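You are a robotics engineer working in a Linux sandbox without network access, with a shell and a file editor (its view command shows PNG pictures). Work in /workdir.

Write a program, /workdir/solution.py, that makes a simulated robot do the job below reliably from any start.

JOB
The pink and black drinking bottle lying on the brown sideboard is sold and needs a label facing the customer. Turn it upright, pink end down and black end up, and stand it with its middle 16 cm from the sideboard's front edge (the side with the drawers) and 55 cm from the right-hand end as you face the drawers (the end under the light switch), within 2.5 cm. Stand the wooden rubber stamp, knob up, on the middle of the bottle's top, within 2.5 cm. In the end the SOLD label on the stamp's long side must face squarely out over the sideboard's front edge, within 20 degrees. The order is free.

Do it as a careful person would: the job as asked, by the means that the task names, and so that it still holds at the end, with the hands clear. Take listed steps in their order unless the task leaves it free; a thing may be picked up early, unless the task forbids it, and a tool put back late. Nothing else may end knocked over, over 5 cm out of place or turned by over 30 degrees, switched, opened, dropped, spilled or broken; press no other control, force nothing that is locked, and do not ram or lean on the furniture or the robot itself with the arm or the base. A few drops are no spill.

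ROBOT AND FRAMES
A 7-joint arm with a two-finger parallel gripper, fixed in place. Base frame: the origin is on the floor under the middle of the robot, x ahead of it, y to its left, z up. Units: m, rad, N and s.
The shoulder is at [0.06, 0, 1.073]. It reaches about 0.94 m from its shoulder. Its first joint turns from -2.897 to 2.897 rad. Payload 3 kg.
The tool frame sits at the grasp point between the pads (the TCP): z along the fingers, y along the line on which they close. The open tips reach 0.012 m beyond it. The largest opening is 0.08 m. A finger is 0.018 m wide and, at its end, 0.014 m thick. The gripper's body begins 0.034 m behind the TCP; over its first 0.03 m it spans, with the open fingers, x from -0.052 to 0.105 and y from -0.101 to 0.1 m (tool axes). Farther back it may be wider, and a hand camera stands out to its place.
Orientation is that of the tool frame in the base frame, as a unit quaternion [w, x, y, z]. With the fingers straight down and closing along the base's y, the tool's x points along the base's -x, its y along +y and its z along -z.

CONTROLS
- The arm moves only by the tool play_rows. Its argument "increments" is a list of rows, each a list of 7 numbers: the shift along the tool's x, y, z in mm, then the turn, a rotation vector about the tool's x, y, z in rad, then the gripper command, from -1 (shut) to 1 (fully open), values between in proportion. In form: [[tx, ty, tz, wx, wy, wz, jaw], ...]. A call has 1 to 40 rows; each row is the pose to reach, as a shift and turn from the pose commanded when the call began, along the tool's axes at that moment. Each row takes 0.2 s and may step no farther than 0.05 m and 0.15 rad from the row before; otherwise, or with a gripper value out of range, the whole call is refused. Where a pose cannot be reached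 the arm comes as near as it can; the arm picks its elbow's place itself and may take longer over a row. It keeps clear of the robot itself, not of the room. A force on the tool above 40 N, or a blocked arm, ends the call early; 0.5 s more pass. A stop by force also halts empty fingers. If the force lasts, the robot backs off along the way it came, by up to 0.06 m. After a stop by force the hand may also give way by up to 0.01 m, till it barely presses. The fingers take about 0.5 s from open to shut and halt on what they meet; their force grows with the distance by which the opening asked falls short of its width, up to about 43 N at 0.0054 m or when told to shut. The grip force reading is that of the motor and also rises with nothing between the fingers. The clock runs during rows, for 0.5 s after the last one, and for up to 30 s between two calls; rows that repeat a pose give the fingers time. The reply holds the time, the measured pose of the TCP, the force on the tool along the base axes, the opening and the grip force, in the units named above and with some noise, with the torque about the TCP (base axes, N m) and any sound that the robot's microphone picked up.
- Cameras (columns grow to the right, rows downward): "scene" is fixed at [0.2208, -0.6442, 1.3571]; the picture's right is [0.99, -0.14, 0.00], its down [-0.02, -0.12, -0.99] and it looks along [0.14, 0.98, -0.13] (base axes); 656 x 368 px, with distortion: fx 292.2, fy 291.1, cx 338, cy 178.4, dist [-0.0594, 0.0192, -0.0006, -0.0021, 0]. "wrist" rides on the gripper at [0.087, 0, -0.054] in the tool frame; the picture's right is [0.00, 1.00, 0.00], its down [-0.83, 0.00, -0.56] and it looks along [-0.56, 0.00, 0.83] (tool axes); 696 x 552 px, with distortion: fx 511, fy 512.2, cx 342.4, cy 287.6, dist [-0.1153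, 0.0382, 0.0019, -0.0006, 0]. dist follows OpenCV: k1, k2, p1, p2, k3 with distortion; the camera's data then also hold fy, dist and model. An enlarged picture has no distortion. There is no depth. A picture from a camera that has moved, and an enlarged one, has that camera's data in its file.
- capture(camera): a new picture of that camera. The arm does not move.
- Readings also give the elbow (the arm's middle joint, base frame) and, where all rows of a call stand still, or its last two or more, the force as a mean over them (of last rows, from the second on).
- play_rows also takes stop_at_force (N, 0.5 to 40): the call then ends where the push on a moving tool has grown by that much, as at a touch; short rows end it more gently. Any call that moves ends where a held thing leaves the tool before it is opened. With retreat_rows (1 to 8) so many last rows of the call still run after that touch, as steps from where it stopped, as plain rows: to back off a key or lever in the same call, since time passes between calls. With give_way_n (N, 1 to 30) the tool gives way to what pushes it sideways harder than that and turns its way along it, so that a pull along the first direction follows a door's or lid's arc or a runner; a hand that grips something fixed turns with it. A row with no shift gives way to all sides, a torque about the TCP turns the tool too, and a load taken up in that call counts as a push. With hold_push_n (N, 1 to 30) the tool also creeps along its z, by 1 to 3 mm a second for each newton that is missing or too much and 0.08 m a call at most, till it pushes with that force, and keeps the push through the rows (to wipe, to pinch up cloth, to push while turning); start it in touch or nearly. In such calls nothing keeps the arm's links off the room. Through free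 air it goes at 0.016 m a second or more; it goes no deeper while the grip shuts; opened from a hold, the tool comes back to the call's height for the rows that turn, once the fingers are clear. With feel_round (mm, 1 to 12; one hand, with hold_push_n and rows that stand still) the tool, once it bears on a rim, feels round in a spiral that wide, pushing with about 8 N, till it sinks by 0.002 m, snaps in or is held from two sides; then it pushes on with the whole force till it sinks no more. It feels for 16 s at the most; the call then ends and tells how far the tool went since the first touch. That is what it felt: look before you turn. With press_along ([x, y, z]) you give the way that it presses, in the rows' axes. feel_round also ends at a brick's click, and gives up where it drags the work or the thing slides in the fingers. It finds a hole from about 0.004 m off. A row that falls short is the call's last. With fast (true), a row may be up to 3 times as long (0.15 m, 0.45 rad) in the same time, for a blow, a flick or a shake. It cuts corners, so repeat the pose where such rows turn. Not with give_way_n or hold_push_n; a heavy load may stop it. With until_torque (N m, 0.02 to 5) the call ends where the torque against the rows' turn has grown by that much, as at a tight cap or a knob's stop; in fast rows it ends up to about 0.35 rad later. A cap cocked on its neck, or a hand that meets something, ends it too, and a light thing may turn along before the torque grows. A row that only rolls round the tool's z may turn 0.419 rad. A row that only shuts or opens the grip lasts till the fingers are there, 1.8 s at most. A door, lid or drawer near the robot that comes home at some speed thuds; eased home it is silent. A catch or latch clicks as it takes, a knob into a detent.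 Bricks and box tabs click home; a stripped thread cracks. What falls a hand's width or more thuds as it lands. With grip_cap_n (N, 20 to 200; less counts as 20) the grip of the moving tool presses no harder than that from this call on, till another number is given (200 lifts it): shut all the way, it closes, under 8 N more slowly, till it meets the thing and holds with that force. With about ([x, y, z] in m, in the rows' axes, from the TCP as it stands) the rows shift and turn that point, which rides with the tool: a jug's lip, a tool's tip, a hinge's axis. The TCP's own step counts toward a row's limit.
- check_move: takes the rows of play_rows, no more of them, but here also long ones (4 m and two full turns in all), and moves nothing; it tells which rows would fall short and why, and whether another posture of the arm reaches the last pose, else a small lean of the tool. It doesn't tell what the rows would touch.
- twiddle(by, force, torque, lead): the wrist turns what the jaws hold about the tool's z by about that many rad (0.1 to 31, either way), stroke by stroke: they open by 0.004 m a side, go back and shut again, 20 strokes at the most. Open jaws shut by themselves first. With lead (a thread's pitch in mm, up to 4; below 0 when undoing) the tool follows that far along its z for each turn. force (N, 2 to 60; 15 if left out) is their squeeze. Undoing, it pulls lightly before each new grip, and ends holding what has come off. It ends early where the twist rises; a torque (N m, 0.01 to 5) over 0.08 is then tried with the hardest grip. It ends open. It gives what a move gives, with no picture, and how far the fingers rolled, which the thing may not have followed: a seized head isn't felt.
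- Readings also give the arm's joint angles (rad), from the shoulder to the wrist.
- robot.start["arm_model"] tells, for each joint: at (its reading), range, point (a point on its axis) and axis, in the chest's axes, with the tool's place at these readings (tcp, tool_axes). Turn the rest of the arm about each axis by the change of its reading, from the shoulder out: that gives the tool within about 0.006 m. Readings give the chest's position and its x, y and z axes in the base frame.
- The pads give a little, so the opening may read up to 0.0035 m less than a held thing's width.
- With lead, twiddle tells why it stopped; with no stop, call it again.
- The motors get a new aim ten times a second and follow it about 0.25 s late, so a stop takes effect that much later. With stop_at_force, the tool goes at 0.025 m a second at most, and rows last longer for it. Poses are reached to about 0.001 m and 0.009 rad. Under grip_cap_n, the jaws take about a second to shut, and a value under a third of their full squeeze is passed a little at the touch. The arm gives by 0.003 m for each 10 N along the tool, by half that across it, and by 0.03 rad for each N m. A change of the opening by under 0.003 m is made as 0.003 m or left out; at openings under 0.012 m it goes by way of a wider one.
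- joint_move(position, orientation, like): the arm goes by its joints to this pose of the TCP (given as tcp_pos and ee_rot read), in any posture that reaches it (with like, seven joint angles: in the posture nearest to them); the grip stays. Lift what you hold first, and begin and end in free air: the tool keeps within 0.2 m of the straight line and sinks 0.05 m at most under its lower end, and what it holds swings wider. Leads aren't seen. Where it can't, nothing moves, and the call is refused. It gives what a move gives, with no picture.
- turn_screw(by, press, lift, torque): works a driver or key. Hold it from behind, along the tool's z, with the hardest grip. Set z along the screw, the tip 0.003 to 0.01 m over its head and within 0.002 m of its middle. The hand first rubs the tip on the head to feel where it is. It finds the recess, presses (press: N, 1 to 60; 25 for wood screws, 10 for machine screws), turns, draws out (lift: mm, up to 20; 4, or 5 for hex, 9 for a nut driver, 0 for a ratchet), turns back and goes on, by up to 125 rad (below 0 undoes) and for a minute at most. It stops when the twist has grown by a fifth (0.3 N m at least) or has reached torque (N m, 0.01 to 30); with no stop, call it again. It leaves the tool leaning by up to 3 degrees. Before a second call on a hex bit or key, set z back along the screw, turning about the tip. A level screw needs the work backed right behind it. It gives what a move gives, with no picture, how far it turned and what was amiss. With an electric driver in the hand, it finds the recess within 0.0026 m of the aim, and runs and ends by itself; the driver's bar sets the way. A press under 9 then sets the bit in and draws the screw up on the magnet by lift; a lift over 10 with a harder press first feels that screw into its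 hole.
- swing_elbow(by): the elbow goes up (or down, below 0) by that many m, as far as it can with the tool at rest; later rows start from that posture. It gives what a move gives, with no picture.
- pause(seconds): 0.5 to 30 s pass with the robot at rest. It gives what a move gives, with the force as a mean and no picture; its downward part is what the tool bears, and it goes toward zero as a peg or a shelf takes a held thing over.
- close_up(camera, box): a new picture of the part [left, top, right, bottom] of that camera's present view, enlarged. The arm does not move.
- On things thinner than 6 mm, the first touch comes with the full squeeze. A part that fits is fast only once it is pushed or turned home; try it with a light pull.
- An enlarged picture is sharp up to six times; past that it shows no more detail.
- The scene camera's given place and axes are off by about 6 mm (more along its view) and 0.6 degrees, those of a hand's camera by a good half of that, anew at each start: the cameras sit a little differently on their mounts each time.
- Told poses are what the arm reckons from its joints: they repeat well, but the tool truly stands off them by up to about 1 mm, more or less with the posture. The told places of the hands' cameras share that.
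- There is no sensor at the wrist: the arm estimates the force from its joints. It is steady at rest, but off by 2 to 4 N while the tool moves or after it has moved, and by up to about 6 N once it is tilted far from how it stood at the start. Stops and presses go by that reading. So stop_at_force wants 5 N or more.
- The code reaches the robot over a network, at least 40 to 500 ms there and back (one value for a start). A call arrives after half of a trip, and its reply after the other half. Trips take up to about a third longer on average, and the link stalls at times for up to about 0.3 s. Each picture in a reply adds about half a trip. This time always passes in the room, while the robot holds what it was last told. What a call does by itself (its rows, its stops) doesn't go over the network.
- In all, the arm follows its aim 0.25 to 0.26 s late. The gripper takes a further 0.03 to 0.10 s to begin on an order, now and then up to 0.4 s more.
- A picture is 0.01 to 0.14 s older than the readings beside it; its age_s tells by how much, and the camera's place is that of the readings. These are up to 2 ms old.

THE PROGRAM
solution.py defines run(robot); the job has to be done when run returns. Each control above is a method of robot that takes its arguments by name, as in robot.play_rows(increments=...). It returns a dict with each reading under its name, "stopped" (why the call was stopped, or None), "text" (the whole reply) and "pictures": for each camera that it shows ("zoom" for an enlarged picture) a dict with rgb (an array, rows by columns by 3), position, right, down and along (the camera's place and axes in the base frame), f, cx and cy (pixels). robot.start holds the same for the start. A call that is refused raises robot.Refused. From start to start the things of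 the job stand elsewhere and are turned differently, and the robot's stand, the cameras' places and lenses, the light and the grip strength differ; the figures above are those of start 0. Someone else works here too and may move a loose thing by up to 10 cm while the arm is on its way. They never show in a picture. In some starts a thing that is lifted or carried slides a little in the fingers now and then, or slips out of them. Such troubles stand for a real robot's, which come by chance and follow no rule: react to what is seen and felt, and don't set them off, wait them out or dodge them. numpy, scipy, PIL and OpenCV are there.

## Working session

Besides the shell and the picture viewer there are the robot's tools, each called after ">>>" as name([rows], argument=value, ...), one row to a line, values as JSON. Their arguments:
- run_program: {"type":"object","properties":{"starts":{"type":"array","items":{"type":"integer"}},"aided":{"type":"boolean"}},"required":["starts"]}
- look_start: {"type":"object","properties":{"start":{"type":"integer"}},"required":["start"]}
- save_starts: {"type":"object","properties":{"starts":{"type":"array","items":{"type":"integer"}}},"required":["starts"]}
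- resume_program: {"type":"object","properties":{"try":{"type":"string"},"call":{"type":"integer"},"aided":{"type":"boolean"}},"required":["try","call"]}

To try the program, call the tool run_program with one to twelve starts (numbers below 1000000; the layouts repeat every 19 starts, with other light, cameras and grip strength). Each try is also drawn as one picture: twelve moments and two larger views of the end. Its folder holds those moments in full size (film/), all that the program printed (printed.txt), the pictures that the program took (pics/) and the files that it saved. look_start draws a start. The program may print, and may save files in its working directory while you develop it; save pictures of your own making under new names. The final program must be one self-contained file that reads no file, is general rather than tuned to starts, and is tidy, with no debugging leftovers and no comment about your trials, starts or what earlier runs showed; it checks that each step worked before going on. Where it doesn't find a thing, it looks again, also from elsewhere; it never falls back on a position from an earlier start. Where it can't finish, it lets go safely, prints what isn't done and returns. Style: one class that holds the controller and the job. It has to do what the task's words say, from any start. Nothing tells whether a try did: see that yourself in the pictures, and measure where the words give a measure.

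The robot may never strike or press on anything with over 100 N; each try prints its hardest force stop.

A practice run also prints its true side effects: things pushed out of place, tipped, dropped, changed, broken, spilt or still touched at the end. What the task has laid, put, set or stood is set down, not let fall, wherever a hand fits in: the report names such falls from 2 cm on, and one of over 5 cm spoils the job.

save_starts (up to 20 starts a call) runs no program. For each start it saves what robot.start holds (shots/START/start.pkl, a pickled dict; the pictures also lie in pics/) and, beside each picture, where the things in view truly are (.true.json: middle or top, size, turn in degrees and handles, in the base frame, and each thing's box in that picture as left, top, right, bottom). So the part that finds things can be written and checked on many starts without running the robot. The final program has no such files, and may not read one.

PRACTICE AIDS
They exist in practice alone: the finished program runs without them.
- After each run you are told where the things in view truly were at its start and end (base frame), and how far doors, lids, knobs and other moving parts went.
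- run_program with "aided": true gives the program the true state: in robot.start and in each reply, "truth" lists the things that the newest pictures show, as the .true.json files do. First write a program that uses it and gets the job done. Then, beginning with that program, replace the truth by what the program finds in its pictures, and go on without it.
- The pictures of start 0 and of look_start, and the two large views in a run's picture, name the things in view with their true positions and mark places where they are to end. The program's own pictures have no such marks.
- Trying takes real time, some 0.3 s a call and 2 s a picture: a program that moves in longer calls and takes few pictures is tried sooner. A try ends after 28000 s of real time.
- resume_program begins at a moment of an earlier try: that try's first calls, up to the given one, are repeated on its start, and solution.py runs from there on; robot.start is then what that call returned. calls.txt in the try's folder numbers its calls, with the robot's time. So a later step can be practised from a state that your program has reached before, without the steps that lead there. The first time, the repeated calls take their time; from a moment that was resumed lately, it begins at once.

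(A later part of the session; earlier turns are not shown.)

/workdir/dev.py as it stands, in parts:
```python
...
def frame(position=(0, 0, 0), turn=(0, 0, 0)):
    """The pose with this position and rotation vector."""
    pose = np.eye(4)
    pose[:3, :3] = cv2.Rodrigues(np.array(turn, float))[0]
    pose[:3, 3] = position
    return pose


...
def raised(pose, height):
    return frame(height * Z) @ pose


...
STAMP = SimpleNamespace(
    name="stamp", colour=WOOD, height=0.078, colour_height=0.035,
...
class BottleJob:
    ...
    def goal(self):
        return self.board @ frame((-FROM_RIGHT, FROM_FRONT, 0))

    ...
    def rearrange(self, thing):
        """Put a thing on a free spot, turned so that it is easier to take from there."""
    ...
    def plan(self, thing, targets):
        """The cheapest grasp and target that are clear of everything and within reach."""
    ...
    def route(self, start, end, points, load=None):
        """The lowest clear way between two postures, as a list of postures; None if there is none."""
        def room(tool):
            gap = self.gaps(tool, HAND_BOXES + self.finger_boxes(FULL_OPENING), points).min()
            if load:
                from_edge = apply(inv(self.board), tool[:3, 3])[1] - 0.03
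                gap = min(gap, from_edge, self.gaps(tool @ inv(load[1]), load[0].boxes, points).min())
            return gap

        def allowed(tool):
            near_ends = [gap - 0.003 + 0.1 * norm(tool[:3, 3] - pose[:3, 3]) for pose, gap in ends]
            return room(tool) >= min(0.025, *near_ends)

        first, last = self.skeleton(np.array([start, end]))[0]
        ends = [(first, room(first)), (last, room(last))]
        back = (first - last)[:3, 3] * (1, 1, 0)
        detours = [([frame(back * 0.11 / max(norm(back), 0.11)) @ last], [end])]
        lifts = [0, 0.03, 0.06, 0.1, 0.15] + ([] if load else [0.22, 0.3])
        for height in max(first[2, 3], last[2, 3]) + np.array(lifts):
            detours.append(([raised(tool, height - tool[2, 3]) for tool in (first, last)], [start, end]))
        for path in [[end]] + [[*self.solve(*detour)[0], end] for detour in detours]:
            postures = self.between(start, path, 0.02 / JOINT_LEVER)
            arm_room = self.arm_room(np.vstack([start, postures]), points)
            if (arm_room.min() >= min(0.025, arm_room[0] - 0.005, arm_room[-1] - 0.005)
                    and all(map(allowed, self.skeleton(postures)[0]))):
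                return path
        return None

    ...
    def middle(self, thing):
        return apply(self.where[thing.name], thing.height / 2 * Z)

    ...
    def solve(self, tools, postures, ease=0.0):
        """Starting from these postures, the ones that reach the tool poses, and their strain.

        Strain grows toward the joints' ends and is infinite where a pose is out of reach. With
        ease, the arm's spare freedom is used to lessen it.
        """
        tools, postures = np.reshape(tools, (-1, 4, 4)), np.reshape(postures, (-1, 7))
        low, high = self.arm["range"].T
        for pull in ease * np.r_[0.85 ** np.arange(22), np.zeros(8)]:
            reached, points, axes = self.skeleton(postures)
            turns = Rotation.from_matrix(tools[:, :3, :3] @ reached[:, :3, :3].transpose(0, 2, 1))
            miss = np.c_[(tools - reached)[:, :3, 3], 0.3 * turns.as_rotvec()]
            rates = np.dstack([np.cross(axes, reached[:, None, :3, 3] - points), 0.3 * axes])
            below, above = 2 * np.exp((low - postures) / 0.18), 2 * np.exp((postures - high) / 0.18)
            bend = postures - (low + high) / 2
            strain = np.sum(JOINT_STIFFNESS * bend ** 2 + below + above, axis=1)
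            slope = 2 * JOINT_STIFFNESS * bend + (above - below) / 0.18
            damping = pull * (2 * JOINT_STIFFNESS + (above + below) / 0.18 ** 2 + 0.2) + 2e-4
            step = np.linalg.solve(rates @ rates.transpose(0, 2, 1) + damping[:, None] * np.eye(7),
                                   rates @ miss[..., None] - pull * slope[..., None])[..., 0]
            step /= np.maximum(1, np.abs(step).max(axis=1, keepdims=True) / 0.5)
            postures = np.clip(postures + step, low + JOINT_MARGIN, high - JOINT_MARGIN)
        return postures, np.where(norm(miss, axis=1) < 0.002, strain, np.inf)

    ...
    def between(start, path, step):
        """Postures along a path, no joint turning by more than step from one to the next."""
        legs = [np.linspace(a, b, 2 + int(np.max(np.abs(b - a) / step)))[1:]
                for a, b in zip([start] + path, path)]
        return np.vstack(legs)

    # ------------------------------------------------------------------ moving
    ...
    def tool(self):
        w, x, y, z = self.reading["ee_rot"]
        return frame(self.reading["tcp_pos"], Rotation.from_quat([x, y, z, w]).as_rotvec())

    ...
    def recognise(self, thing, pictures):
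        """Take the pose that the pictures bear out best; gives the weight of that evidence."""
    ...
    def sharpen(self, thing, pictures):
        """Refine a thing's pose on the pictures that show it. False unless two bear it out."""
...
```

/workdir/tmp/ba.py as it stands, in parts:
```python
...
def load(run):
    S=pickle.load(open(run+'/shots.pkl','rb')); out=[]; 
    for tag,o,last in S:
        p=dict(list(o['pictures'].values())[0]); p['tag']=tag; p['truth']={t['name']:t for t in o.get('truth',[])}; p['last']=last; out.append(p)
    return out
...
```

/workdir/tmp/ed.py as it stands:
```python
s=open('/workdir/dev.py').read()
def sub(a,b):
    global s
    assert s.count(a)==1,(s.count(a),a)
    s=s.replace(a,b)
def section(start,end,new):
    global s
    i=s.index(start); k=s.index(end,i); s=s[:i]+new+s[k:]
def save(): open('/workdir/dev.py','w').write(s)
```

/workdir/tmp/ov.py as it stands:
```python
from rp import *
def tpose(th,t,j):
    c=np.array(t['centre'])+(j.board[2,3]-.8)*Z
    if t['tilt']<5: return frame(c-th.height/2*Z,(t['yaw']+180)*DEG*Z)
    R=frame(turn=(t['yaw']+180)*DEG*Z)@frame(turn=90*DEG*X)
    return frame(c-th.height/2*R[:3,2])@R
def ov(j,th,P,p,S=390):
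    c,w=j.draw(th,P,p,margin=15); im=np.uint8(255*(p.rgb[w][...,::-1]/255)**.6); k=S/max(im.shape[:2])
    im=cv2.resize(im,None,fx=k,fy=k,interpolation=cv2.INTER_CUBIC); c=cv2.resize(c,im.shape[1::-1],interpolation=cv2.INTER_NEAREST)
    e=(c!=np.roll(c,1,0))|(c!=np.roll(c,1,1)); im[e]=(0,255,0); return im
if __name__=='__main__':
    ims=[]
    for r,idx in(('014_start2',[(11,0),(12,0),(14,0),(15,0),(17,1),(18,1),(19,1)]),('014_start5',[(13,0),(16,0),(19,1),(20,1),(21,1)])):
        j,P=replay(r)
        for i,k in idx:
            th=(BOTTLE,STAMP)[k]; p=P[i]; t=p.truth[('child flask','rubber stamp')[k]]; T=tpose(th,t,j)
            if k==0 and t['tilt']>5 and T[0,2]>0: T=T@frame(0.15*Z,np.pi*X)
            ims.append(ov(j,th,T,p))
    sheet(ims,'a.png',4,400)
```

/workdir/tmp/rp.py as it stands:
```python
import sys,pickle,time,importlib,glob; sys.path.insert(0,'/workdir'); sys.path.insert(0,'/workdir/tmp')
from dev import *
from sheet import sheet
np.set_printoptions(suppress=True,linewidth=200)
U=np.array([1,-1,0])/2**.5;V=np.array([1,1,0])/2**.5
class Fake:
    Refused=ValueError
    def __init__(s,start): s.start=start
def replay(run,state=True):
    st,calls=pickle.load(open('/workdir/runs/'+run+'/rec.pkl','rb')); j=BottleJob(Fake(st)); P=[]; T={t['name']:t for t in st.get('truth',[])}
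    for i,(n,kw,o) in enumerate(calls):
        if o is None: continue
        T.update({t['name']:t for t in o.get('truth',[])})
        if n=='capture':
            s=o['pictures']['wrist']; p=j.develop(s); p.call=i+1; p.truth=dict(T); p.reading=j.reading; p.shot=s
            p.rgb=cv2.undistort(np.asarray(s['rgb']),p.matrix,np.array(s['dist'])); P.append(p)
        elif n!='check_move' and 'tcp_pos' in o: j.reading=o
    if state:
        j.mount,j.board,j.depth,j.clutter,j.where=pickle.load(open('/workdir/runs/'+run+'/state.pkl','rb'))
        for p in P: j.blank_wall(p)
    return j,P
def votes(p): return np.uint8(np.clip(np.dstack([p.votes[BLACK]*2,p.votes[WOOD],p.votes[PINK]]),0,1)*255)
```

```bash
cd /workdir/tmp; python3 - <<'EOF'
from ed import *
section("        back = (first - last)[:3, 3]","            postures = self.between(start, path",'''        back = (first - last)[:3, 3] * (1, 1, 0)
        vias = [first, frame(back * 0.11 / max(norm(back), 0.11)) @ last]
        for lift in [0, 0.03, 0.06, 0.1, 0.15] + ([] if load else [0.22, 0.3]):
            height = max(first[2, 3], last[2, 3]) + lift
            vias += [raised(tool, height - tool[2, 3]) for tool in (first, last)]
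        detours = self.solve(vias, [start, end] * (len(vias) // 2))[0].reshape(-1, 2, 7)
        for path in [[end]] + [[*detour, end] for detour in detours]:
''')
sub('''        legs = [np.linspace(a, b, 2 + int(np.max(np.abs(b - a) / step)))[1:]
                for a, b in zip([start] + path, path)]
        return np.vstack(legs)
''','''        legs = [np.linspace(a, b, 2 + int(np.max(np.abs(b - a) / step)))[1:]
                for a, b in zip([start] + path, path) if b is path[-1] or norm(b - a) > 0.02]
        return np.vstack(legs)
''')
sub("for pull in ease * np.r_[0.85 ** np.arange(22), np.zeros(8)]:","for pull in [ease * 0.85 ** turn for turn in range(22) if ease] + [0.0] * 8:")
save()
EOF
cat > t2.py <<'EOF'
from ov import *
j,P=replay('014_start2'); j.where['bottle']=j.goal(); j.reading=P[35].reading
print(j.recognise(STAMP,P[34:36]),j.sharpen(STAMP,P[34:36]),j.middle(STAMP))
ro=j.route
def route(a,b,pts,load=None):
    r=ro(a,b,pts,load); print('  route',bool(load),np.round(a,1),np.round(b,1),bool(r),np.round(load[1][:3,2],2) if load else ''); return r
j.route=route
def tr(thing,targets):
    t=time.time();p=j.plan(thing,targets); print(time.time()-t,p and (np.round(p.grasp[:3,2:].T,3),np.round(p.target[:3,3],2))); return p
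j.transfer=tr; j.rearrange(STAMP)
EOF
python3 t2.py | cut -c1-150 | awk 'NR<14 || NR>52'
```

```text
0.8658613723241478 True [0.57504241 0.36542884 0.81825457]
  route False [ 0.5  0.3  0.1  1.9 -0.1  1.1 -0.9] [ 0.8  0.3 -0.1  2.3  0.2  0.2 -0.3] True 
  route True [ 0.7  0.5 -0.1  2.2  0.3  0.1 -0.3] [ 1.4  0.9 -0.2  1.4 -1.2  1.3 -0.9] False [ 0.    0.94 -0.34]
  route False [ 0.5  0.3  0.1  1.9 -0.1  1.1 -0.9] [ 0.8  0.3 -0.1  2.3  0.2  0.2 -0.3] True 
  route True [ 0.7  0.5 -0.1  2.2  0.3  0.1 -0.3] [ 1.4  0.7 -0.2  1.7 -1.5  1.  -0.8] False [ 0.    0.94 -0.34]
  route False [ 0.5  0.3  0.1  1.9 -0.1  1.1 -0.9] [ 0.8  0.3 -0.1  2.3  0.2  0.2 -0.3] True 
  route True [ 0.7  0.5 -0.1  2.2  0.3  0.1 -0.3] [ 1.4  1.  -0.2  1.3 -1.4  1.  -1. ] False [ 0.    0.94 -0.34]
  route False [ 0.5  0.3  0.1  1.9 -0.1  1.1 -0.9] [ 0.8  0.3 -0.1  2.3  0.2  0.2 -0.3] True 
  route True [ 0.7  0.5 -0.1  2.2  0.3  0.1 -0.3] [ 1.3  0.7 -0.2  1.8 -2.   0.7 -0.6] False [ 0.    0.94 -0.34]
  route False [ 0.5  0.3  0.1  1.9 -0.1  1.1 -0.9] [ 0.8  0.3 -0.1  2.3  0.2  0.2 -0.3] True 
  route True [ 0.7  0.5 -0.1  2.2  0.3  0.1 -0.3] [ 1.4  0.8 -0.2  1.5 -1.8  0.7 -0.8] False [ 0.    0.94 -0.34]
  route False [ 0.5  0.3  0.1  1.9 -0.1  1.1 -0.9] [ 0.7  0.4 -0.1  2.2  0.1  0.4 -0.1] True 
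  route True [ 0.7  0.5 -0.   2.1  0.1  0.4 -0.1] [ 1.5  1.  -0.2  1.4 -1.3  1.4 -0.8] False [ 0.    0.98 -0.17]
  route True [-0.4  0.8  0.9  2.1 -2.4  0.3 -1.3] [ 1.   0.7  0.1  2.   0.1 -0.3 -0.1] False [ 0.    0.71 -0.71]
  route False [ 0.5  0.3  0.1  1.9 -0.1  1.1 -0.9] [-0.6  0.7  1.   2.3 -2.5  0.3 -1.2] True 
  route True [-0.4  0.8  0.9  2.1 -2.4  0.3 -1.3] [ 1.   0.8  0.3  1.5  1.   0.1 -1.4] False [ 0.    0.71 -0.71]
6.947143793106079 None
  route False [ 0.5  0.3  0.1  1.9 -0.1  1.1 -0.9] [ 0.7  0.4 -0.   2.   0.   0.7 -0.1] True 
  route True [ 0.6  0.5 -0.   2.   0.   0.7 -0.1] [ 1.1  1.1 -0.   1.   0.   1.1 -0. ] False [ 0.  1. -0.]
  route False [ 0.5  0.3  0.1  1.9 -0.1  1.1 -0.9] [ 0.7  0.4 -0.1  2.2  0.1  0.4 -0.1] True 
  route True [ 0.7  0.5 -0.   2.1  0.1  0.4 -0.1] [ 1.1  0.9 -0.   1.3  0.   0.8 -0. ] False [ 0.    0.98 -0.17]
  route False [ 0.5  0.3  0.1  1.9 -0.1  1.1 -0.9] [ 0.7  0.4 -0.   2.   0.   0.7 -0.1] True 
  route True [ 0.6  0.5 -0.   2.   0.   0.7 -0.1] [ 1.1  1.1 -0.   1.   0.   1.1 -0.4] False [ 0.  1. -0.]
  route False [ 0.5  0.3  0.1  1.9 -0.1  1.1 -0.9] [ 0.7  0.4 -0.   2.   0.   0.7 -0.1] True 
  route True [ 0.6  0.5 -0.   2.   0.   0.7 -0.1] [ 1.1  1.1 -0.   1.   0.   1.1  0.3] False [ 0.  1. -0.]
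  route False [ 0.5  0.3  0.1  1.9 -0.1  1.1 -0.9] [ 0.1  0.4  0.5  2.2 -0.3  0.5 -3. ] True 
  route True [ 0.2  0.5  0.4  2.1 -0.4  0.4 -2.9] [ 0.9  0.9  0.3  1.3 -0.3  0.8 -3. ] False [ 0.    0.98 -0.17]
  route False [ 0.5  0.3  0.1  1.9 -0.1  1.1 -0.9] [ 0.7  0.4 -0.1  2.2  0.1  0.4 -0.1] True 
  route True [ 0.7  0.5 -0.   2.1  0.1  0.4 -0.1] [ 1.1  0.9  0.   1.3  0.1  0.8 -0.4] False [ 0.    0.98 -0.17]
  route False [ 0.5  0.3  0.1  1.9 -0.1  1.1 -0.9] [ 0.7  0.4 -0.1  2.2  0.1  0.4 -0.1] True 
  route True [ 0.7  0.5 -0.   2.1  0.1  0.4 -0.1] [ 1.2  0.7 -0.1  1.7 -0.   0.6  0.4] False [ 0.    0.98 -0.17]
  route False [ 0.5  0.3  0.1  1.9 -0.1  1.1 -0.9] [ 0.7  0.4 -0.1  2.2  0.1  0.4 -0.1] True 
  route True [ 0.7  0.5 -0.   2.1  0.1  0.4 -0.1] [ 1.2  0.9 -0.1  1.3 -0.   0.8  0.4] False [ 0.    0.98 -0.17]
  route False [ 0.5  0.3  0.1  1.9 -0.1  1.1 -0.9] [ 0.2  0.5  0.4  2.  -0.3  0.8 -3. ] True 
  route True [ 0.2  0.6  0.4  2.  -0.3  0.7 -3. ] [ 1.   1.1  0.2  1.  -0.2  1.1 -3.1] False [ 0.  1. -0.]
  route False [ 0.5  0.3  0.1  1.9 -0.1  1.1 -0.9] [ 0.1  0.4  0.5  2.3 -0.6  0.2 -2.8] True 
  route True [ 0.2  0.5  0.4  2.2 -0.6  0.2 -2.7] [ 0.9  0.9  0.3  1.5 -0.4  0.5 -2.9] False [ 0.    0.94 -0.34]
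  route False [ 0.5  0.3  0.1  1.9 -0.1  1.1 -0.9] [ 0.7  0.4 -0.   2.   0.   0.7 -0.1] True 
  route True [ 0.6  0.5 -0.   2.   0.   0.7 -0.1] [ 1.1  0.8 -0.1  1.5  0.1  0.9  0.7] False [ 0.  1. -0.]
  route False [ 0.5  0.3  0.1  1.9 -0.1  1.1 -0.9] [ 0.8  0.3 -0.1  2.3  0.2  0.2 -0.3] True 
  route True [ 0.7  0.5 -0.1  2.2  0.3  0.1 -0.3] [ 1.2  0.8 -0.   1.5  0.1  0.5 -0. ] False [ 0.    0.94 -0.34]
  route False [ 0.5  0.3  0.1  1.9 -0.1  1.1 -0.9] [ 0.6  0.5 -0.   1.9  0.   0.8 -0.1] True 
  route True [ 0.6  0.6 -0.   1.9  0.   0.7 -0.1] [ 1.1  0.8 -0.   1.4  0.   0.9 -0.4] True [ 0.  1. -0.]
4.754412412643433 (array([[ 0.   ,  1.   , -0.   ],
       [ 0.   ,  0.   ,  0.034]]), array([0.4 , 0.68, 0.82]))
```

```bash
cd /workdir && wc -l dev.py && sed -n 1,330p dev.py
```

```text
1080 dev.py
"""Stand the pink and black bottle on the sideboard and set the SOLD stamp on top of it.

The hand camera measures the sideboard, maps what stands on it and fits shape models to the
bottle and the stamp. One pick-and-place routine moves either of them, and both are looked at
again after every move. Poses are 4 x 4 matrices in the base frame; units are m, rad and N.
"""
from itertools import combinations, product
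from types import SimpleNamespace

import cv2
import numpy as np
from numpy.linalg import inv, norm
from scipy import ndimage
from scipy.optimize import least_squares, minimize
from scipy.spatial import cKDTree
from scipy.spatial.transform import Rotation

X, Y, Z = np.eye(3)
DEG = np.pi / 180


def frame(position=(0, 0, 0), turn=(0, 0, 0)):
    """The pose with this position and rotation vector."""
    pose = np.eye(4)
    pose[:3, :3] = cv2.Rodrigues(np.array(turn, float))[0]
    pose[:3, 3] = position
    return pose


def apply(pose, points):
    return np.asarray(points) @ pose[:3, :3].T + pose[:3, 3]


def turn_of(pose):
    return Rotation.from_matrix(pose[:3, :3]).as_rotvec()


def angle(a, b):
    return np.arctan2(norm(np.cross(a, b)), np.dot(a, b))


def bearing(vector):
    return np.arctan2(vector[1], vector[0])


def heading(azimuth):
    return np.array([np.cos(azimuth), np.sin(azimuth), 0.0])


def raised(pose, height):
    return frame(height * Z) @ pose


def backed(tool, distance):
    return tool @ frame(-distance * Z)


def lathe(*profile):
    """Rings of points round the z axis, from (height, radius) pairs."""
    return np.array([height * Z + radius * heading(azimuth)
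                     for height, radius in profile for azimuth in np.arange(0, 360, 15) * DEG])


def corners(low, high):
    return np.array(list(product(*zip(low, high))), float)


def cheapest(options, count):
    """The first few of the (cost, ...) options by cost, without the impossible ones."""
    return sorted((o for o in options if o[0] < np.inf), key=lambda o: o[0])[:count]


# The job.
FROM_FRONT, FROM_RIGHT = 0.16, 0.55
PLACE_TOLERANCE, FACING_TOLERANCE, TILT_TOLERANCE = 0.016, 12 * DEG, 12 * DEG
MOST_MOVES, MOST_LOOKS = 14, 10

# The robot. A box is (low corner, high corner, radius by which it is rounded outward).
SHOULDER = np.array([0.06, 0.0, 1.073])
ARM_RADIUS, LEAST_ELBOW_BEND, JOINT_MARGIN = 0.075, 0.45, 0.12
JOINT_STIFFNESS = np.array([0, 0, 0.25, 0, 0.05, 0, 0.02])
JOINT_LEVER = np.array([0.7, 0.7, 0.5, 0.55, 0.25, 0.25, 0.13])
FINGERS_DOWN = np.diag([-1.0, 1.0, -1.0, 1.0])
LENS, LENS_PITCH = np.array([0.087, 0.0, -0.054]), 34 * DEG
FULL_OPENING, PALM = 0.08, 0.034
HAND_BOXES = [
    ((-0.014, -0.094, -0.102), (0.014, 0.094, -0.044), 0.010),    # body
    ((-0.047, -0.020, -0.078), (-0.020, 0.020, -0.044), 0.005),   # block on the body's back
    ((0.030, -0.008, -0.088), (0.106, 0.008, -0.052), 0.007),     # camera and its stalk
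    ((-0.020, -0.070, -0.150), (0.020, 0.020, -0.120), 0.025),    # last link
    ((0.0, 0.0, -0.250), (0.0, 0.0, -0.190), 0.055),              # last joint
]
APPROACH, HOVER = 0.07, 0.03
TOUCH_FORCE = 7.0

# The things. z runs from the end that goes down; the stamp's label faces +y.
# parts: convex pieces with their colour, stacked along z.
# rests: turns from upright to each way of lying. holds: (height, angle to the axis, cost).
PINK, BLACK, WOOD, PAPER = 1, 2, 3, 4
BOTTLE = SimpleNamespace(
    name="bottle", colour=PINK, height=0.15, colour_height=0.04, label=None,
    parts=[(PINK, lathe((0.0, 0.028), (0.0055, 0.0325), (0.017, 0.0358), (0.078, 0.0358))),
           (BLACK, lathe((0.078, 0.034), (0.14, 0.0352), (0.15, 0.029)))],
    boxes=[((-0.016, -0.016, 0.020), (0.016, 0.016, 0.130), 0.020)],
    rests=[0 * X, 90 * DEG * X, 180 * DEG * X],
    holds=[(0.124, 45, 0.0), (0.124, 35, 0.3), (0.124, 55, 0.3), (0.124, 0, 0.0),
           (0.075, 90, 0.5), (0.033, 135, 1.0)],
    opening=0.08, held_width=(0.060, 0.076))
STAMP = SimpleNamespace(
    name="stamp", colour=WOOD, height=0.078, colour_height=0.035,
    label=corners((-0.025, 0.015, 0.003), (0.025, 0.015, 0.013)),
    parts=[(WOOD, corners((-0.0305, -0.015, 0.003), (0.0305, 0.015, 0.0157))),
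           (WOOD, lathe((0.0157, 0.0085), (0.036, 0.007))),
           (WOOD, lathe((0.036, 0.007), (0.057, 0.0155), (0.068, 0.0152), (0.078, 0.006))),
           (PINK, corners((-0.028, -0.013, 0.0), (0.028, 0.013, 0.003)))],
    boxes=[((-0.031, -0.016, 0.0), (0.031, 0.016, 0.017), 0.0),
           ((0.0, 0.0, 0.020), (0.0, 0.0, 0.063), 0.0155)],
    rests=[0 * X, 90 * DEG * X, -90 * DEG * X, 106 * DEG * Y, -106 * DEG * Y],
    holds=[(0.052, 0, 0.0), (0.052, 10, 0.15), (0.052, 20, 0.4), (0.052, 30, 0.8),
           (0.056, 45, 1.2), (0.057, 58, 1.2), (0.057, 70, 1.2), (0.057, 80, 1.4),
           (0.054, 90, 1.6), (0.034, 90, 2.0)],
    opening=0.05, held_width=(0.010, 0.036))


class BottleJob:
    """Drives the arm, finds the things and does the job."""

    def __init__(self, robot):
        self.robot = robot
        self.reading = robot.start
        self.arm = {key: np.array(value) for key, value in robot.start["arm_model"].items()}
        self.arm["range"][3, 0] = LEAST_ELBOW_BEND
        self.opening = FULL_OPENING
        self.mount = np.eye(4)            # the hand camera's true pose in its told one
        self.browns = [(0.27, -0.02, 4.1)]   # the top's redness, yellowness and lightness
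        self.board = None                 # front right corner of the top; x right, y to the back
        self.depth = None                 # of the top, from its front edge to the wall
        self.clutter = np.zeros((0, 3))   # points on whatever else stands on the top
        self.where = {}                   # each thing's pose, by name
        self.held = None                  # (thing, the tool's pose in its frame)
        self.taken_from = None            # the pose at which the held thing stood

    # ------------------------------------------------------------------ the job

    def run(self):
        try:
            self.survey()
            self.work()
        except (RuntimeError, self.robot.Refused) as trouble:
            self.let_go()
            print(f"Not done: {'; '.join(self.faults()) or 'the last check'} ({trouble}).")
        self.withdraw()

    def work(self):
        for _ in range(MOST_MOVES):
            if not self.bottle_stands():
                self.stand_bottle()
            elif not self.stamp_stands():
                self.set_stamp()
            else:
                return
            self.inspect(BOTTLE)
            self.inspect(STAMP)
        if self.faults():
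            raise RuntimeError("too many attempts")

    def goal(self):
        return self.board @ frame((-FROM_RIGHT, FROM_FRONT, 0))

    def facing_front(self, position):
        """The upright stamp's pose at this position, with its label to the front edge."""
        return frame(position, (bearing(self.board[:3, 0]) + np.pi) * Z)

    def upright(self, thing):
        return angle(self.where[thing.name][:3, 2], Z) < TILT_TOLERANCE

    def bottle_top(self):
        return self.middle(BOTTLE) + BOTTLE.height / 2 * Z

    def bottle_stands(self):
        return (self.upright(BOTTLE)
                and norm((self.middle(BOTTLE) - self.goal()[:3, 3])[:2]) < PLACE_TOLERANCE)

    def stamp_stands(self):
        pose = self.where[STAMP.name]
        return (self.upright(BOTTLE) and self.upright(STAMP)
                and norm(pose[:3, 3] - self.bottle_top()) < PLACE_TOLERANCE
                and angle(pose[:3, 1], -self.board[:3, 1]) < FACING_TOLERANCE)

    def faults(self):
        faults = []
        if BOTTLE.name not in self.where or not self.bottle_stands():
            faults.append("the bottle does not stand at its place")
        if len(self.where) < 2 or not self.stamp_stands():
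            faults.append("the stamp does not stand on the bottle with its label to the front")
        return faults

    def stand_bottle(self):
        """One move toward having the bottle upright at its place."""
        stamp = self.outline(STAMP)
        in_the_way = norm((stamp - self.goal()[:3, 3])[:, :2], axis=1).min() < 0.05
        on_top = self.upright(BOTTLE) and norm(stamp - self.bottle_top(), axis=1).min() < 0.04
        if in_the_way or on_top:
            self.rearrange(STAMP)
            return
        targets = [(self.goal() @ frame(turn=yaw * DEG * Z), 0.0) for yaw in range(0, 360, 15)]
        if not self.transfer(BOTTLE, targets):
            self.rearrange(BOTTLE)

    def set_stamp(self):
        """One move toward having the stamp on the bottle."""
        targets = [(self.facing_front(self.bottle_top()), 0.0)]
        if not (self.upright(STAMP) and self.transfer(STAMP, targets)):
            self.rearrange(STAMP)

    def rearrange(self, thing):
        """Put a thing on a free spot, turned so that it is easier to take from there."""
        standing, lying = [], []
        for spot, yaw in product(self.free_spots(thing), np.arange(-180, 180, 20) * DEG):
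            standing.append((self.facing_front(spot) @ frame(turn=yaw * Z), 0.3 * abs(yaw)))
            if not self.upright(thing) or thing is BOTTLE:
                pose = self.laid_down(thing, spot, bearing(SHOULDER - spot) + yaw)
                lying.append((pose, 1.5 * abs(yaw)))
        if not (self.transfer(thing, standing) or self.transfer(thing, lying)):
            raise RuntimeError(f"there is no safe way to move the {thing.name}")

    def laid_down(self, thing, spot, azimuth):
        """The thing lying on a spot, on the side it lies on now, its top end toward azimuth."""
        pose = self.where[thing.name].copy()
        if abs(pose[2, 2]) > 0.7:
            pose = frame(turn=thing.rests[1])
        pose = frame(turn=(azimuth - bearing(pose[:3, 2])) * Z) @ pose
        pose[:3, 3] = spot - thing.height / 2 * pose[:3, 2]
        return self.settled(thing, pose, spot[2])

    def free_spots(self, thing):
        """A few places on the top with room around them, near the thing and the robot."""
        others = np.vstack([self.obstacles(thing), self.goal()[:3, 3]])
        spots = apply(self.goal(), list(product(np.arange(-0.3, 0.31, 0.05), (-0.03, 0.03), [0])))
        costs = [norm(spot - self.middle(thing))
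                 + 10 * max(0.0, 0.16 - norm((others - spot)[:, :2], axis=1).min())
                 for spot in spots]
        return spots[np.argsort(costs)[:2]]

    # ------------------------------------------------------------------ picking and placing

    def transfer(self, thing, targets):
        """Try to move a thing to one of the (pose, cost) targets; False if no plan exists."""
        plan = self.plan(thing, targets)
        if plan is None:
            return False
        if self.pick(thing, plan):
            self.carry(thing, plan)
        return True

    def pick(self, thing, plan):
        self.set_opening(thing.opening)
        if not (self.follow(plan.approach) and self.still_there(thing)):
            return False
        tool = self.where[thing.name] @ plan.grasp
        self.move(backed(tool, APPROACH))
        self.move(tool, touch=TOUCH_FORCE + 1)
        if norm(self.tool()[:3, 3] - tool[:3, 3]) < 0.005 and self.still_there(thing):
            self.set_opening(0.0)
            self.held, self.taken_from = (thing, plan.grasp), self.where[thing.name]
            if self.holding():
                return True
        self.release(thing)
        return False

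    def carry(self, thing, plan):
        self.move(raised(self.tool(), HOVER), step=0.01)
        path = self.route(self.joints(), plan.carry[-1], self.obstacles(thing), self.held)
        if not (self.follow(path or plan.carry) and self.set_down(plan.target)):
            self.let_go()

    def set_down(self, target):
        """Square the held thing up over its target, lower it till it touches and release it."""
        thing = self.held[0]
        picture = self.capture()
        self.measure_hold(picture)
        if target[2, 3] > self.board[2, 3] + BOTTLE.height / 2:
            if not self.still_there(BOTTLE, picture):
                return False
        tool = target @ self.held[1]
        if self.crowding(tool, thing) == np.inf or not self.move(raised(tool, HOVER), step=0.008):
            return False
        for force in (TOUCH_FORCE, TOUCH_FORCE + 3):
            free = self.move(raised(tool, -0.03), touch=force, step=0.003)
            if free or not self.holding() or self.tool()[2, 3] < tool[2, 3] + 0.008:
                break
        if free or not self.holding():
            return False
        self.where[thing.name] = target
        self.release(thing)
        return True

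    def holding(self):
        low, high = self.held[0].held_width
        return low < self.reading["grip_width"] < high

    def release(self, thing):
        self.held = None
        self.set_opening(thing.opening)
        self.move(backed(self.tool(), 0.04), touch=TOUCH_FORCE + 3)
        self.move(backed(self.tool(), APPROACH - 0.04))

    def let_go(self):
        """Set whatever is still held down where it was taken from, and open the hand."""
        if self.held is None:
            return
        thing, grasp = self.held
        if self.holding():
            self.move(raised(self.tool(), 0.01), step=0.005)
            self.travel(raised(self.taken_from @ grasp, HOVER))
        if self.holding():
            self.move(raised(self.tool(), self.board[2, 3] - self.tool()[2, 3]), touch=TOUCH_FORCE)
        self.where[thing.name] = self.settled(thing, self.tool() @ inv(grasp), self.board[2, 3])
        self.release(thing)

    def withdraw(self):
        """Take the hand away from the things, toward the robot."""
        if self.depth is not None:
            self.travel(self.lookout(bearing(self.goal()[:3, 3] - SHOULDER), 0.2))

    # ------------------------------------------------------------------ planning

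    def plan(self, thing, targets):
        """The cheapest grasp and target that are clear of everything and within reach."""
        pose, others = self.where[thing.name], self.obstacles(thing)
```

```bash
cd /workdir && sed -n 330,700p dev.py
```

```text
        pose, others = self.where[thing.name], self.obstacles(thing)
        grasps = cheapest(((cost + self.crowding(pose @ grasp, thing), grasp)
                           for grasp, cost in self.grasps(thing)), 250)
        picks, strains = self.postures([pose @ grasp for _, grasp in grasps], self.joints())
        options = cheapest(((cost + strain + extra, grasp, target, pick)
                            for (cost, grasp), pick, strain in zip(grasps, picks, strains)
                            for target, extra in targets if (target @ grasp)[2, 2] < -0.1), 900)
        places, strains = self.postures([target @ grasp for _, grasp, target, _ in options],
                                        [pick for *_, pick in options])
        options = cheapest(((cost + strain + self.crowding(target @ grasp, thing),
                             grasp, target, pick, place)
                            for (cost, grasp, target, pick), place, strain
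                            in zip(options, places, strains) if strain < np.inf), 30)
        for _, grasp, target, pick, place in options:
            (ready, lifted, over, _), strains = self.solve(
                [backed(pose @ grasp, APPROACH), raised(pose @ grasp, HOVER),
                 raised(target @ grasp, HOVER), backed(target @ grasp, APPROACH)],
                [pick, pick, place, place])
            if strains.max() == np.inf or self.arm_room(np.array([pick, place]), others).min() < 0.01:
                continue
            approach = self.route(self.joints(), ready, self.obstacles())
            carry = approach and self.route(lifted, over, others, (thing, grasp))
            if carry:
                return SimpleNamespace(grasp=grasp, target=target, approach=approach, carry=carry)
        return None

    def grasps(self, thing):
        """(The tool's pose in the thing's frame, cost), as deep as the palm and the top allow."""
        pose = self.where[thing.name]
        surface = np.vstack([points for _, points in thing.parts])
        up = pose[2, :3]
        lying = abs(up[2]) < 0.7
        spins = (bearing(-up) + np.array([0, -15, 15]) * DEG if lying
                 else np.arange(0, 360, 15) * DEG)
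        for (height, slant, cost), spin, roll in product(thing.holds, spins, (0, np.pi)):
            grasp = self.hand_pose(height * Z, spin, slant * DEG, roll)
            tool = pose @ grasp
            if tool[2, 2] > -0.5 or (slant == 0 and roll):
                continue
            points = apply(inv(grasp), surface)
            palm_room = PALM + points[np.abs(points[:, 0]) < 0.024, 2].min(initial=0.0)
            tips = apply(tool, self.finger_corners(thing.opening))
            top_room = (tips[:, 2].min() - self.board[2, 3] - 0.003) / -tool[2, 2]
            depth = min(0.005, palm_room, top_room)
            if depth > -0.008:
                yield grasp @ frame(depth * Z), cost + 4 * abs(tool[2, 1])

    def crowding(self, tool, thing):
        """A cost for the hand's nearness to its surroundings when it has this thing."""
        points = self.obstacles(thing)
        hand = np.minimum(self.gaps(tool, HAND_BOXES, points),
                          self.gaps(backed(tool, APPROACH / 2), HAND_BOXES, points))
        fingers = self.gaps(tool, self.finger_boxes(thing.opening), points, top=False)
        gaps = np.r_[hand, fingers]
        return np.inf if gaps.min() < 0.002 else 3 * np.sum(np.clip(1 - gaps / 0.035, 0, 1) ** 2)

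    def gaps(self, pose, boxes, points, top=True):
        """Each box's distance from the nearest of the points, the wall and the sideboard's top."""
        local = apply(inv(pose), points[norm(points - pose[:3, 3], axis=1) < 0.33])
        on_board = inv(self.board) @ pose
        gaps = []
        for low, high, radius in boxes:
            outside = np.maximum(np.maximum(low - local, local - high), 0)
            box = apply(on_board, corners(low, high))
            gaps.append(min(np.sqrt(np.einsum("ij,ij->i", outside, outside).min(initial=1.0)),
                            self.depth - box[:, 1].max(),
                            box[:, 2].min() if top else 1.0) - radius)
        return np.array(gaps)

    def arm_room(self, postures, points):
        """For each posture, the distance of the wrist and forearm from the points and the top."""
        joints = self.skeleton(postures)[1]
        elbows, wrists = joints[:, 3], joints[:, 5]
        balls = np.array([wrists + share * (elbows - wrists) for share in (0, 0.25, 0.5, 1)])
        gaps = np.minimum(cKDTree(points).query(balls)[0], balls[..., 2] - self.board[2, 3])
        return gaps.min(axis=0) - ARM_RADIUS

    def route(self, start, end, points, load=None):
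        """The lowest clear way between two postures, as a list of postures; None if there is none."""
        def room(tool):
            gap = self.gaps(tool, HAND_BOXES + self.finger_boxes(FULL_OPENING), points).min()
            if load:
                from_edge = apply(inv(self.board), tool[:3, 3])[1] - 0.03
                gap = min(gap, from_edge, self.gaps(tool @ inv(load[1]), load[0].boxes, points).min())
            return gap

        def allowed(tool):
            near_ends = [gap - 0.003 + 0.1 * norm(tool[:3, 3] - pose[:3, 3]) for pose, gap in ends]
            return room(tool) >= min(0.025, *near_ends)

        first, last = self.skeleton(np.array([start, end]))[0]
        ends = [(first, room(first)), (last, room(last))]
        back = (first - last)[:3, 3] * (1, 1, 0)
        vias = [first, frame(back * 0.11 / max(norm(back), 0.11)) @ last]
        for lift in [0, 0.03, 0.06, 0.1, 0.15] + ([] if load else [0.22, 0.3]):
            height = max(first[2, 3], last[2, 3]) + lift
            vias += [raised(tool, height - tool[2, 3]) for tool in (first, last)]
        detours = self.solve(vias, [start, end] * (len(vias) // 2))[0].reshape(-1, 2, 7)
        for path in [[end]] + [[*detour, end] for detour in detours]:
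            postures = self.between(start, path, 0.02 / JOINT_LEVER)
            arm_room = self.arm_room(np.vstack([start, postures]), points)
            if (arm_room.min() >= min(0.025, arm_room[0] - 0.005, arm_room[-1] - 0.005)
                    and all(map(allowed, self.skeleton(postures)[0]))):
                return path
        return None

    def obstacles(self, without=None):
        return np.vstack([self.clutter] + [self.outline(thing) for thing in (BOTTLE, STAMP)
                                           if thing is not without and thing.name in self.where])

    def outline(self, thing):
        """Points that cover a thing where it now is."""
        points = []
        for _, part in thing.parts:
            middle = part[:, 2].mean()
            points += [part] + [part * (1, 1, share) + (1 - share) * middle * Z
                                for share in (0.2, 0.6)]
        return apply(self.where[thing.name], np.vstack(points))

    def middle(self, thing):
        return apply(self.where[thing.name], thing.height / 2 * Z)

    @staticmethod
    def settled(thing, pose, level):
        """The pose moved up or down till the thing rests on a level."""
        base = [0 * Z] + [points for _, points in thing.parts]
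        return raised(pose, level - apply(pose, np.vstack(base))[:, 2].min())

    @staticmethod
    def finger_boxes(opening):
        boxes = []
        for side in (-1, 1):
            tip = sorted((side * opening / 2, side * (opening / 2 + 0.014)))
            root = sorted((side * opening / 2, side * (opening / 2 + 0.028)))
            boxes += [((-0.009, tip[0], -0.008), (0.009, tip[1], 0.012), 0.0),
                      ((-0.011, root[0], -PALM), (0.011, root[1], -0.008), 0.0)]
        return boxes

    def finger_corners(self, opening):
        return np.vstack([corners(low, high) for low, high, _ in self.finger_boxes(opening)])

    # ------------------------------------------------------------------ the arm's postures

    def skeleton(self, postures):
        """For rows of joint angles: the tool's poses, a point of each joint and its axis."""
        link = np.tile(frame(self.robot.start["chest position"]), (len(postures), 1, 1))
        points, axes = [], []
        for turns, point, axis in zip((postures - self.arm["at"]).T, self.arm["point"], self.arm["axis"]):
            points.append(link[:, :3, :3] @ point + link[:, :3, 3])
            axes.append(link[:, :3, :3] @ axis)
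            link[:, :3, :3] = link[:, :3, :3] @ Rotation.from_rotvec(np.outer(turns, axis)).as_matrix()
            link[:, :3, 3] = points[-1] - link[:, :3, :3] @ point
        tool = frame(self.arm["tcp"], Rotation.from_matrix(self.arm["tool_axes"].T).as_rotvec())
        return link @ tool, np.stack(points, axis=1), np.stack(axes, axis=1)

    def solve(self, tools, postures, ease=0.0):
        """Starting from these postures, the ones that reach the tool poses, and their strain.

        Strain grows toward the joints' ends and is infinite where a pose is out of reach. With
        ease, the arm's spare freedom is used to lessen it.
        """
        tools, postures = np.reshape(tools, (-1, 4, 4)), np.reshape(postures, (-1, 7))
        low, high = self.arm["range"].T
        for pull in [ease * 0.85 ** turn for turn in range(22) if ease] + [0.0] * 8:
            reached, points, axes = self.skeleton(postures)
            turns = Rotation.from_matrix(tools[:, :3, :3] @ reached[:, :3, :3].transpose(0, 2, 1))
            miss = np.c_[(tools - reached)[:, :3, 3], 0.3 * turns.as_rotvec()]
            rates = np.dstack([np.cross(axes, reached[:, None, :3, 3] - points), 0.3 * axes])
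            below, above = 2 * np.exp((low - postures) / 0.18), 2 * np.exp((postures - high) / 0.18)
            bend = postures - (low + high) / 2
            strain = np.sum(JOINT_STIFFNESS * bend ** 2 + below + above, axis=1)
            slope = 2 * JOINT_STIFFNESS * bend + (above - below) / 0.18
            damping = pull * (2 * JOINT_STIFFNESS + (above + below) / 0.18 ** 2 + 0.2) + 2e-4
            step = np.linalg.solve(rates @ rates.transpose(0, 2, 1) + damping[:, None] * np.eye(7),
                                   rates @ miss[..., None] - pull * slope[..., None])[..., 0]
            step /= np.maximum(1, np.abs(step).max(axis=1, keepdims=True) / 0.5)
            postures = np.clip(postures + step, low + JOINT_MARGIN, high - JOINT_MARGIN)
        return postures, np.where(norm(miss, axis=1) < 0.002, strain, np.inf)

    def postures(self, tools, near):
        """For each tool pose the best posture and its cost: its strain and the way from near."""
        if len(tools) == 0:
            return [], []
        wrists = list(product((-1.5, 0.0, 1.5), [0.8], (-2.4, 0.8)))
        guesses = [(bearing(tool[:3, 3] - SHOULDER), 0.3, 0.0, 1.8, *wrist)
                   for wrist in wrists for tool in tools]
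        found, strains = self.solve(list(tools) * len(wrists), guesses, ease=0.02)
        found = found.reshape(len(wrists), -1, 7)
        costs = strains.reshape(len(wrists), -1) + 0.12 * np.abs(found - near).sum(axis=2)
        return found[costs.argmin(axis=0), np.arange(len(tools))], costs.min(axis=0)

    @staticmethod
    def between(start, path, step):
        """Postures along a path, no joint turning by more than step from one to the next."""
        legs = [np.linspace(a, b, 2 + int(np.max(np.abs(b - a) / step)))[1:]
                for a, b in zip([start] + path, path) if b is path[-1] or norm(b - a) > 0.02]
        return np.vstack(legs)

    # ------------------------------------------------------------------ moving

    def joints(self):
        return np.array(self.reading["joint angles"])

    def tool(self):
        w, x, y, z = self.reading["ee_rot"]
        return frame(self.reading["tcp_pos"], Rotation.from_quat([x, y, z, w]).as_rotvec())

    @staticmethod
    def hand_pose(position, azimuth, tilt, roll=0.0):
        """Fingers tilted from straight down toward an azimuth; unrolled, the camera is below."""
        return (frame(position, azimuth * Z) @ frame(turn=-tilt * Y) @ frame(turn=roll * Z)
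                @ FINGERS_DOWN)

    def camera_pose(self, lens, azimuth, pitch, roll=0.0):
        """The tool's pose that has the camera at lens, pitched from straight down to azimuth."""
        tilt = pitch + (LENS_PITCH if roll else -LENS_PITCH)
        return self.hand_pose(lens, azimuth, tilt, roll) @ frame(-LENS)

    def lookout(self, azimuth, height):
        """A pose close to the robot and above its shoulder, looking outward and down."""
        return self.hand_pose(SHOULDER + 0.38 * heading(azimuth) + height * Z, azimuth, 10 * DEG)

    def move(self, tool, touch=None, step=0.02):
        """Go straight to a nearby pose, only up to a touch if that is given. True if it got there."""
        change = inv(self.tool()) @ tool
        whole = np.r_[1000 * change[:3, 3], turn_of(change)]
        if touch:
            step = min(step, 0.005)
        count = min(40, 1 + int(max(norm(change[:3, 3]), 0.2 * norm(whole[3:])) / step))
        rows = [[*(whole * row / count).tolist(), self.jaw()] for row in range(1, count + 1)]
        self.reading = self.robot.play_rows(increments=rows, **({"stop_at_force": touch} if touch else {}))
        miss = inv(self.tool()) @ tool
        return not self.reading["stopped"] and norm(miss[:3, 3]) < 0.007 and norm(turn_of(miss)) < 0.04

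    def follow(self, path):
        """Go through a list of postures. True if it got there and nothing was lost on the way."""
        postures = self.between(self.joints(), path, 0.6)
        for posture, tool in zip(postures, self.skeleton(postures)[0]):
            if self.held and not self.holding():
                return False
            x, y, z, w = Rotation.from_matrix(tool[:3, :3]).as_quat().tolist()
            try:
                self.reading = self.robot.joint_move(position=tool[:3, 3].tolist(),
                                                     orientation=[w, x, y, z], like=posture.tolist())
            except self.robot.Refused:
                if not self.move(tool):
                    return False
            if self.reading["stopped"]:
                return False
        return not self.held or self.holding()

    def travel(self, tool):
        """Take the hand to a pose, by a clear way once the top is mapped. True if it got there."""
        (posture,), (cost,) = self.postures([tool], self.joints())
        if cost == np.inf:
            return False
        if self.depth is None:
            return self.follow([posture])
        path = self.route(self.joints(), posture, self.obstacles(self.held and self.held[0]), self.held)
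        return bool(path) and self.follow(path)

    def jaw(self):
        return 2 * self.opening / FULL_OPENING - 1

    def set_opening(self, opening):
        self.opening = opening
        self.reading = self.robot.play_rows(increments=[[0, 0, 0, 0, 0, 0, self.jaw()]])

    # ------------------------------------------------------------------ pictures

    def capture(self):
        return self.develop(self.robot.capture(camera="wrist")["pictures"]["wrist"])

    def develop(self, shot):
        """Undistort a picture and rate each pixel from -1 to 1 for each of the things' colours."""
        matrix = np.array([[shot["f"], 0, shot["cx"]], [0, shot["fy"], shot["cy"]], [0, 0, 1.0]])
        rgb = cv2.undistort(np.asarray(shot["rgb"], np.float32), matrix, np.array(shot["dist"]))
        told = frame(shot["position"])
        told[:3, :3] = np.c_[shot["right"], shot["down"], shot["along"]]
        picture = SimpleNamespace(matrix=matrix, told=told, candidates={},
                                  grey=np.sqrt(rgb.mean(axis=2) / 255))

        picture.clear = np.ones(rgb.shape[:2], np.uint8)
        fingers = apply(self.tool(), self.finger_corners(self.reading["grip_width"]))
        for finger in np.split(self.project(picture, fingers), 2):
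            cv2.fillConvexPoly(picture.clear, cv2.convexHull(np.int32(finger)), 0)
        picture.clear = cv2.erode(picture.clear, np.ones((41, 41), np.uint8))

        red, green, blue = cv2.split(np.log(cv2.GaussianBlur(rgb, (0, 0), 0.9) + 2))
        redness, light = red - green, (red + green + blue) / 3
        yellowness = green - blue - 0.75 * redness
        top = np.median(self.browns, axis=0)
        brown = (np.abs(redness - top[0]) < 0.1) & (np.abs(yellowness - top[1]) < 0.07)
        if self.depth is None and brown.mean() > 0.05:
            top = [np.median(measure[brown]) for measure in (redness, yellowness, light)]
            self.browns.append(top)
        redness, yellowness, light = (measure - float(usual) for measure, usual
                                      in zip((redness, yellowness, light), top))
        wood = np.minimum((yellowness - 0.175 + 0.07 * light) / 0.04, (redness + 0.27) / 0.04)
        pink = np.minimum((-yellowness - 0.13) / 0.06, (redness + 0.25) / 0.06)
        black = np.minimum((-0.17 - redness - 0.2 * light) / 0.06, (redness + 0.55) / 0.06)
        not_wood = (wood < 0) * picture.clear
        picture.light, picture.yellowness = light, yellowness
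        picture.votes = {PINK: np.clip(pink, -1, 1) * not_wood,
                         BLACK: 0.4 * np.clip(black, -1, 1) * not_wood,
                         WOOD: np.clip(wood, -1, 1) * picture.clear}
        if self.depth is not None:
            self.blank_wall(picture)
        return picture

    def blank_wall(self, picture):
        """The wall has the colour of the stamp's wood, so in front of it that colour tells nothing."""
        eye = inv(self.board) @ self.camera(picture)
        a, b, c = np.cross(X, self.depth * Y - eye[:3, 3]) @ eye[:3, :3] @ inv(picture.matrix)
        rows, columns = np.indices(picture.clear.shape)
        picture.votes[WOOD][(a * columns + b * rows + c > -0.01) & (picture.votes[WOOD] > 0)] = 0

    def camera(self, picture):
        return picture.told @ self.mount

    def project(self, picture, points):
        image = apply(inv(self.camera(picture)), points) @ picture.matrix.T
        return image[:, :2] / np.maximum(image[:, 2:], 1e-3)

    def on_level(self, picture, pixels, level):
        """Where the pixels' lines of sight pass the given height."""
        camera = self.camera(picture)
        rays = np.c_[pixels, np.ones(len(pixels))] @ (camera[:3, :3] @ inv(picture.matrix)).T
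        return camera[:3, 3] + rays * ((level - camera[2, 3]) / np.minimum(rays[:, 2], -1e-3))[:, None]

    def homography(self, picture, plane, cell):
        """From the cells of a grid on a pose's xy plane to a picture's pixels."""
        return picture.matrix @ (inv(self.camera(picture)) @ plane)[:3, [0, 1, 3]] * (cell, cell, 1)

    def flatten(self, picture, image, plane, cell, size):
        """An image of a picture as seen square onto a plane, and where it shows anything."""
        homography = self.homography(picture, plane, cell)
        flags = cv2.INTER_LINEAR | cv2.WARP_INVERSE_MAP
        seen = cv2.warpPerspective(picture.clear * np.uint8(255), homography, size, flags=flags)
        return (cv2.warpPerspective(image, homography, size, flags=flags),
                cv2.erode(seen, np.ones((7, 7), np.uint8)) == 255)

    def blobs(self, picture, colour):
        """The middles of the largest patches of a colour."""
        mask = cv2.morphologyEx(np.uint8(picture.votes[colour] > 0), cv2.MORPH_OPEN, np.ones((3, 3)))
        _, _, stats, middles = cv2.connectedComponentsWithStats(mask)
        areas = stats[1:, cv2.CC_STAT_AREA]
        return [middles[1 + i] for i in np.argsort(-areas)[:5] if areas[i] > 200]

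    # ------------------------------------------------------------------ the sideboard

    def survey(self):
        """Measure the sideboard, map what stands on it and find both things."""
        self.move(raised(self.tool(), max(0.0, SHOULDER[2] + 0.15 - self.tool()[2, 3])))
        azimuth = self.bottle_bearing()
        pictures = []
        for index, offset in enumerate((15, -5, -25, -45, -65)):
            self.travel(self.lookout(azimuth + offset * DEG, 0.28 + 0.1 * (index % 2)))
            pictures.append(self.capture())
        level = self.calibrate(pictures)
        seen = [self.on_level(picture, [blob], level + 0.036)[0]
                for picture in pictures for blob in self.blobs(picture, PINK)[:1]]
        if not seen:
            raise RuntimeError("the bottle went out of sight")
        overhead = self.follow_front_edge(np.median(seen, axis=0) - 0.036 * Z)
        pictures += overhead
        self.board[2, 3] = self.calibrate(pictures)
        self.board = self.front_edge(overhead, self.board, 0.03, np.arange(-2, 2.1, 0.2))[0]
        self.board = self.right_end(overhead, self.board, 0.03)[0]
        self.depth = self.wall_distance(pictures)
        self.clutter = self.map_clutter(pictures)
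```

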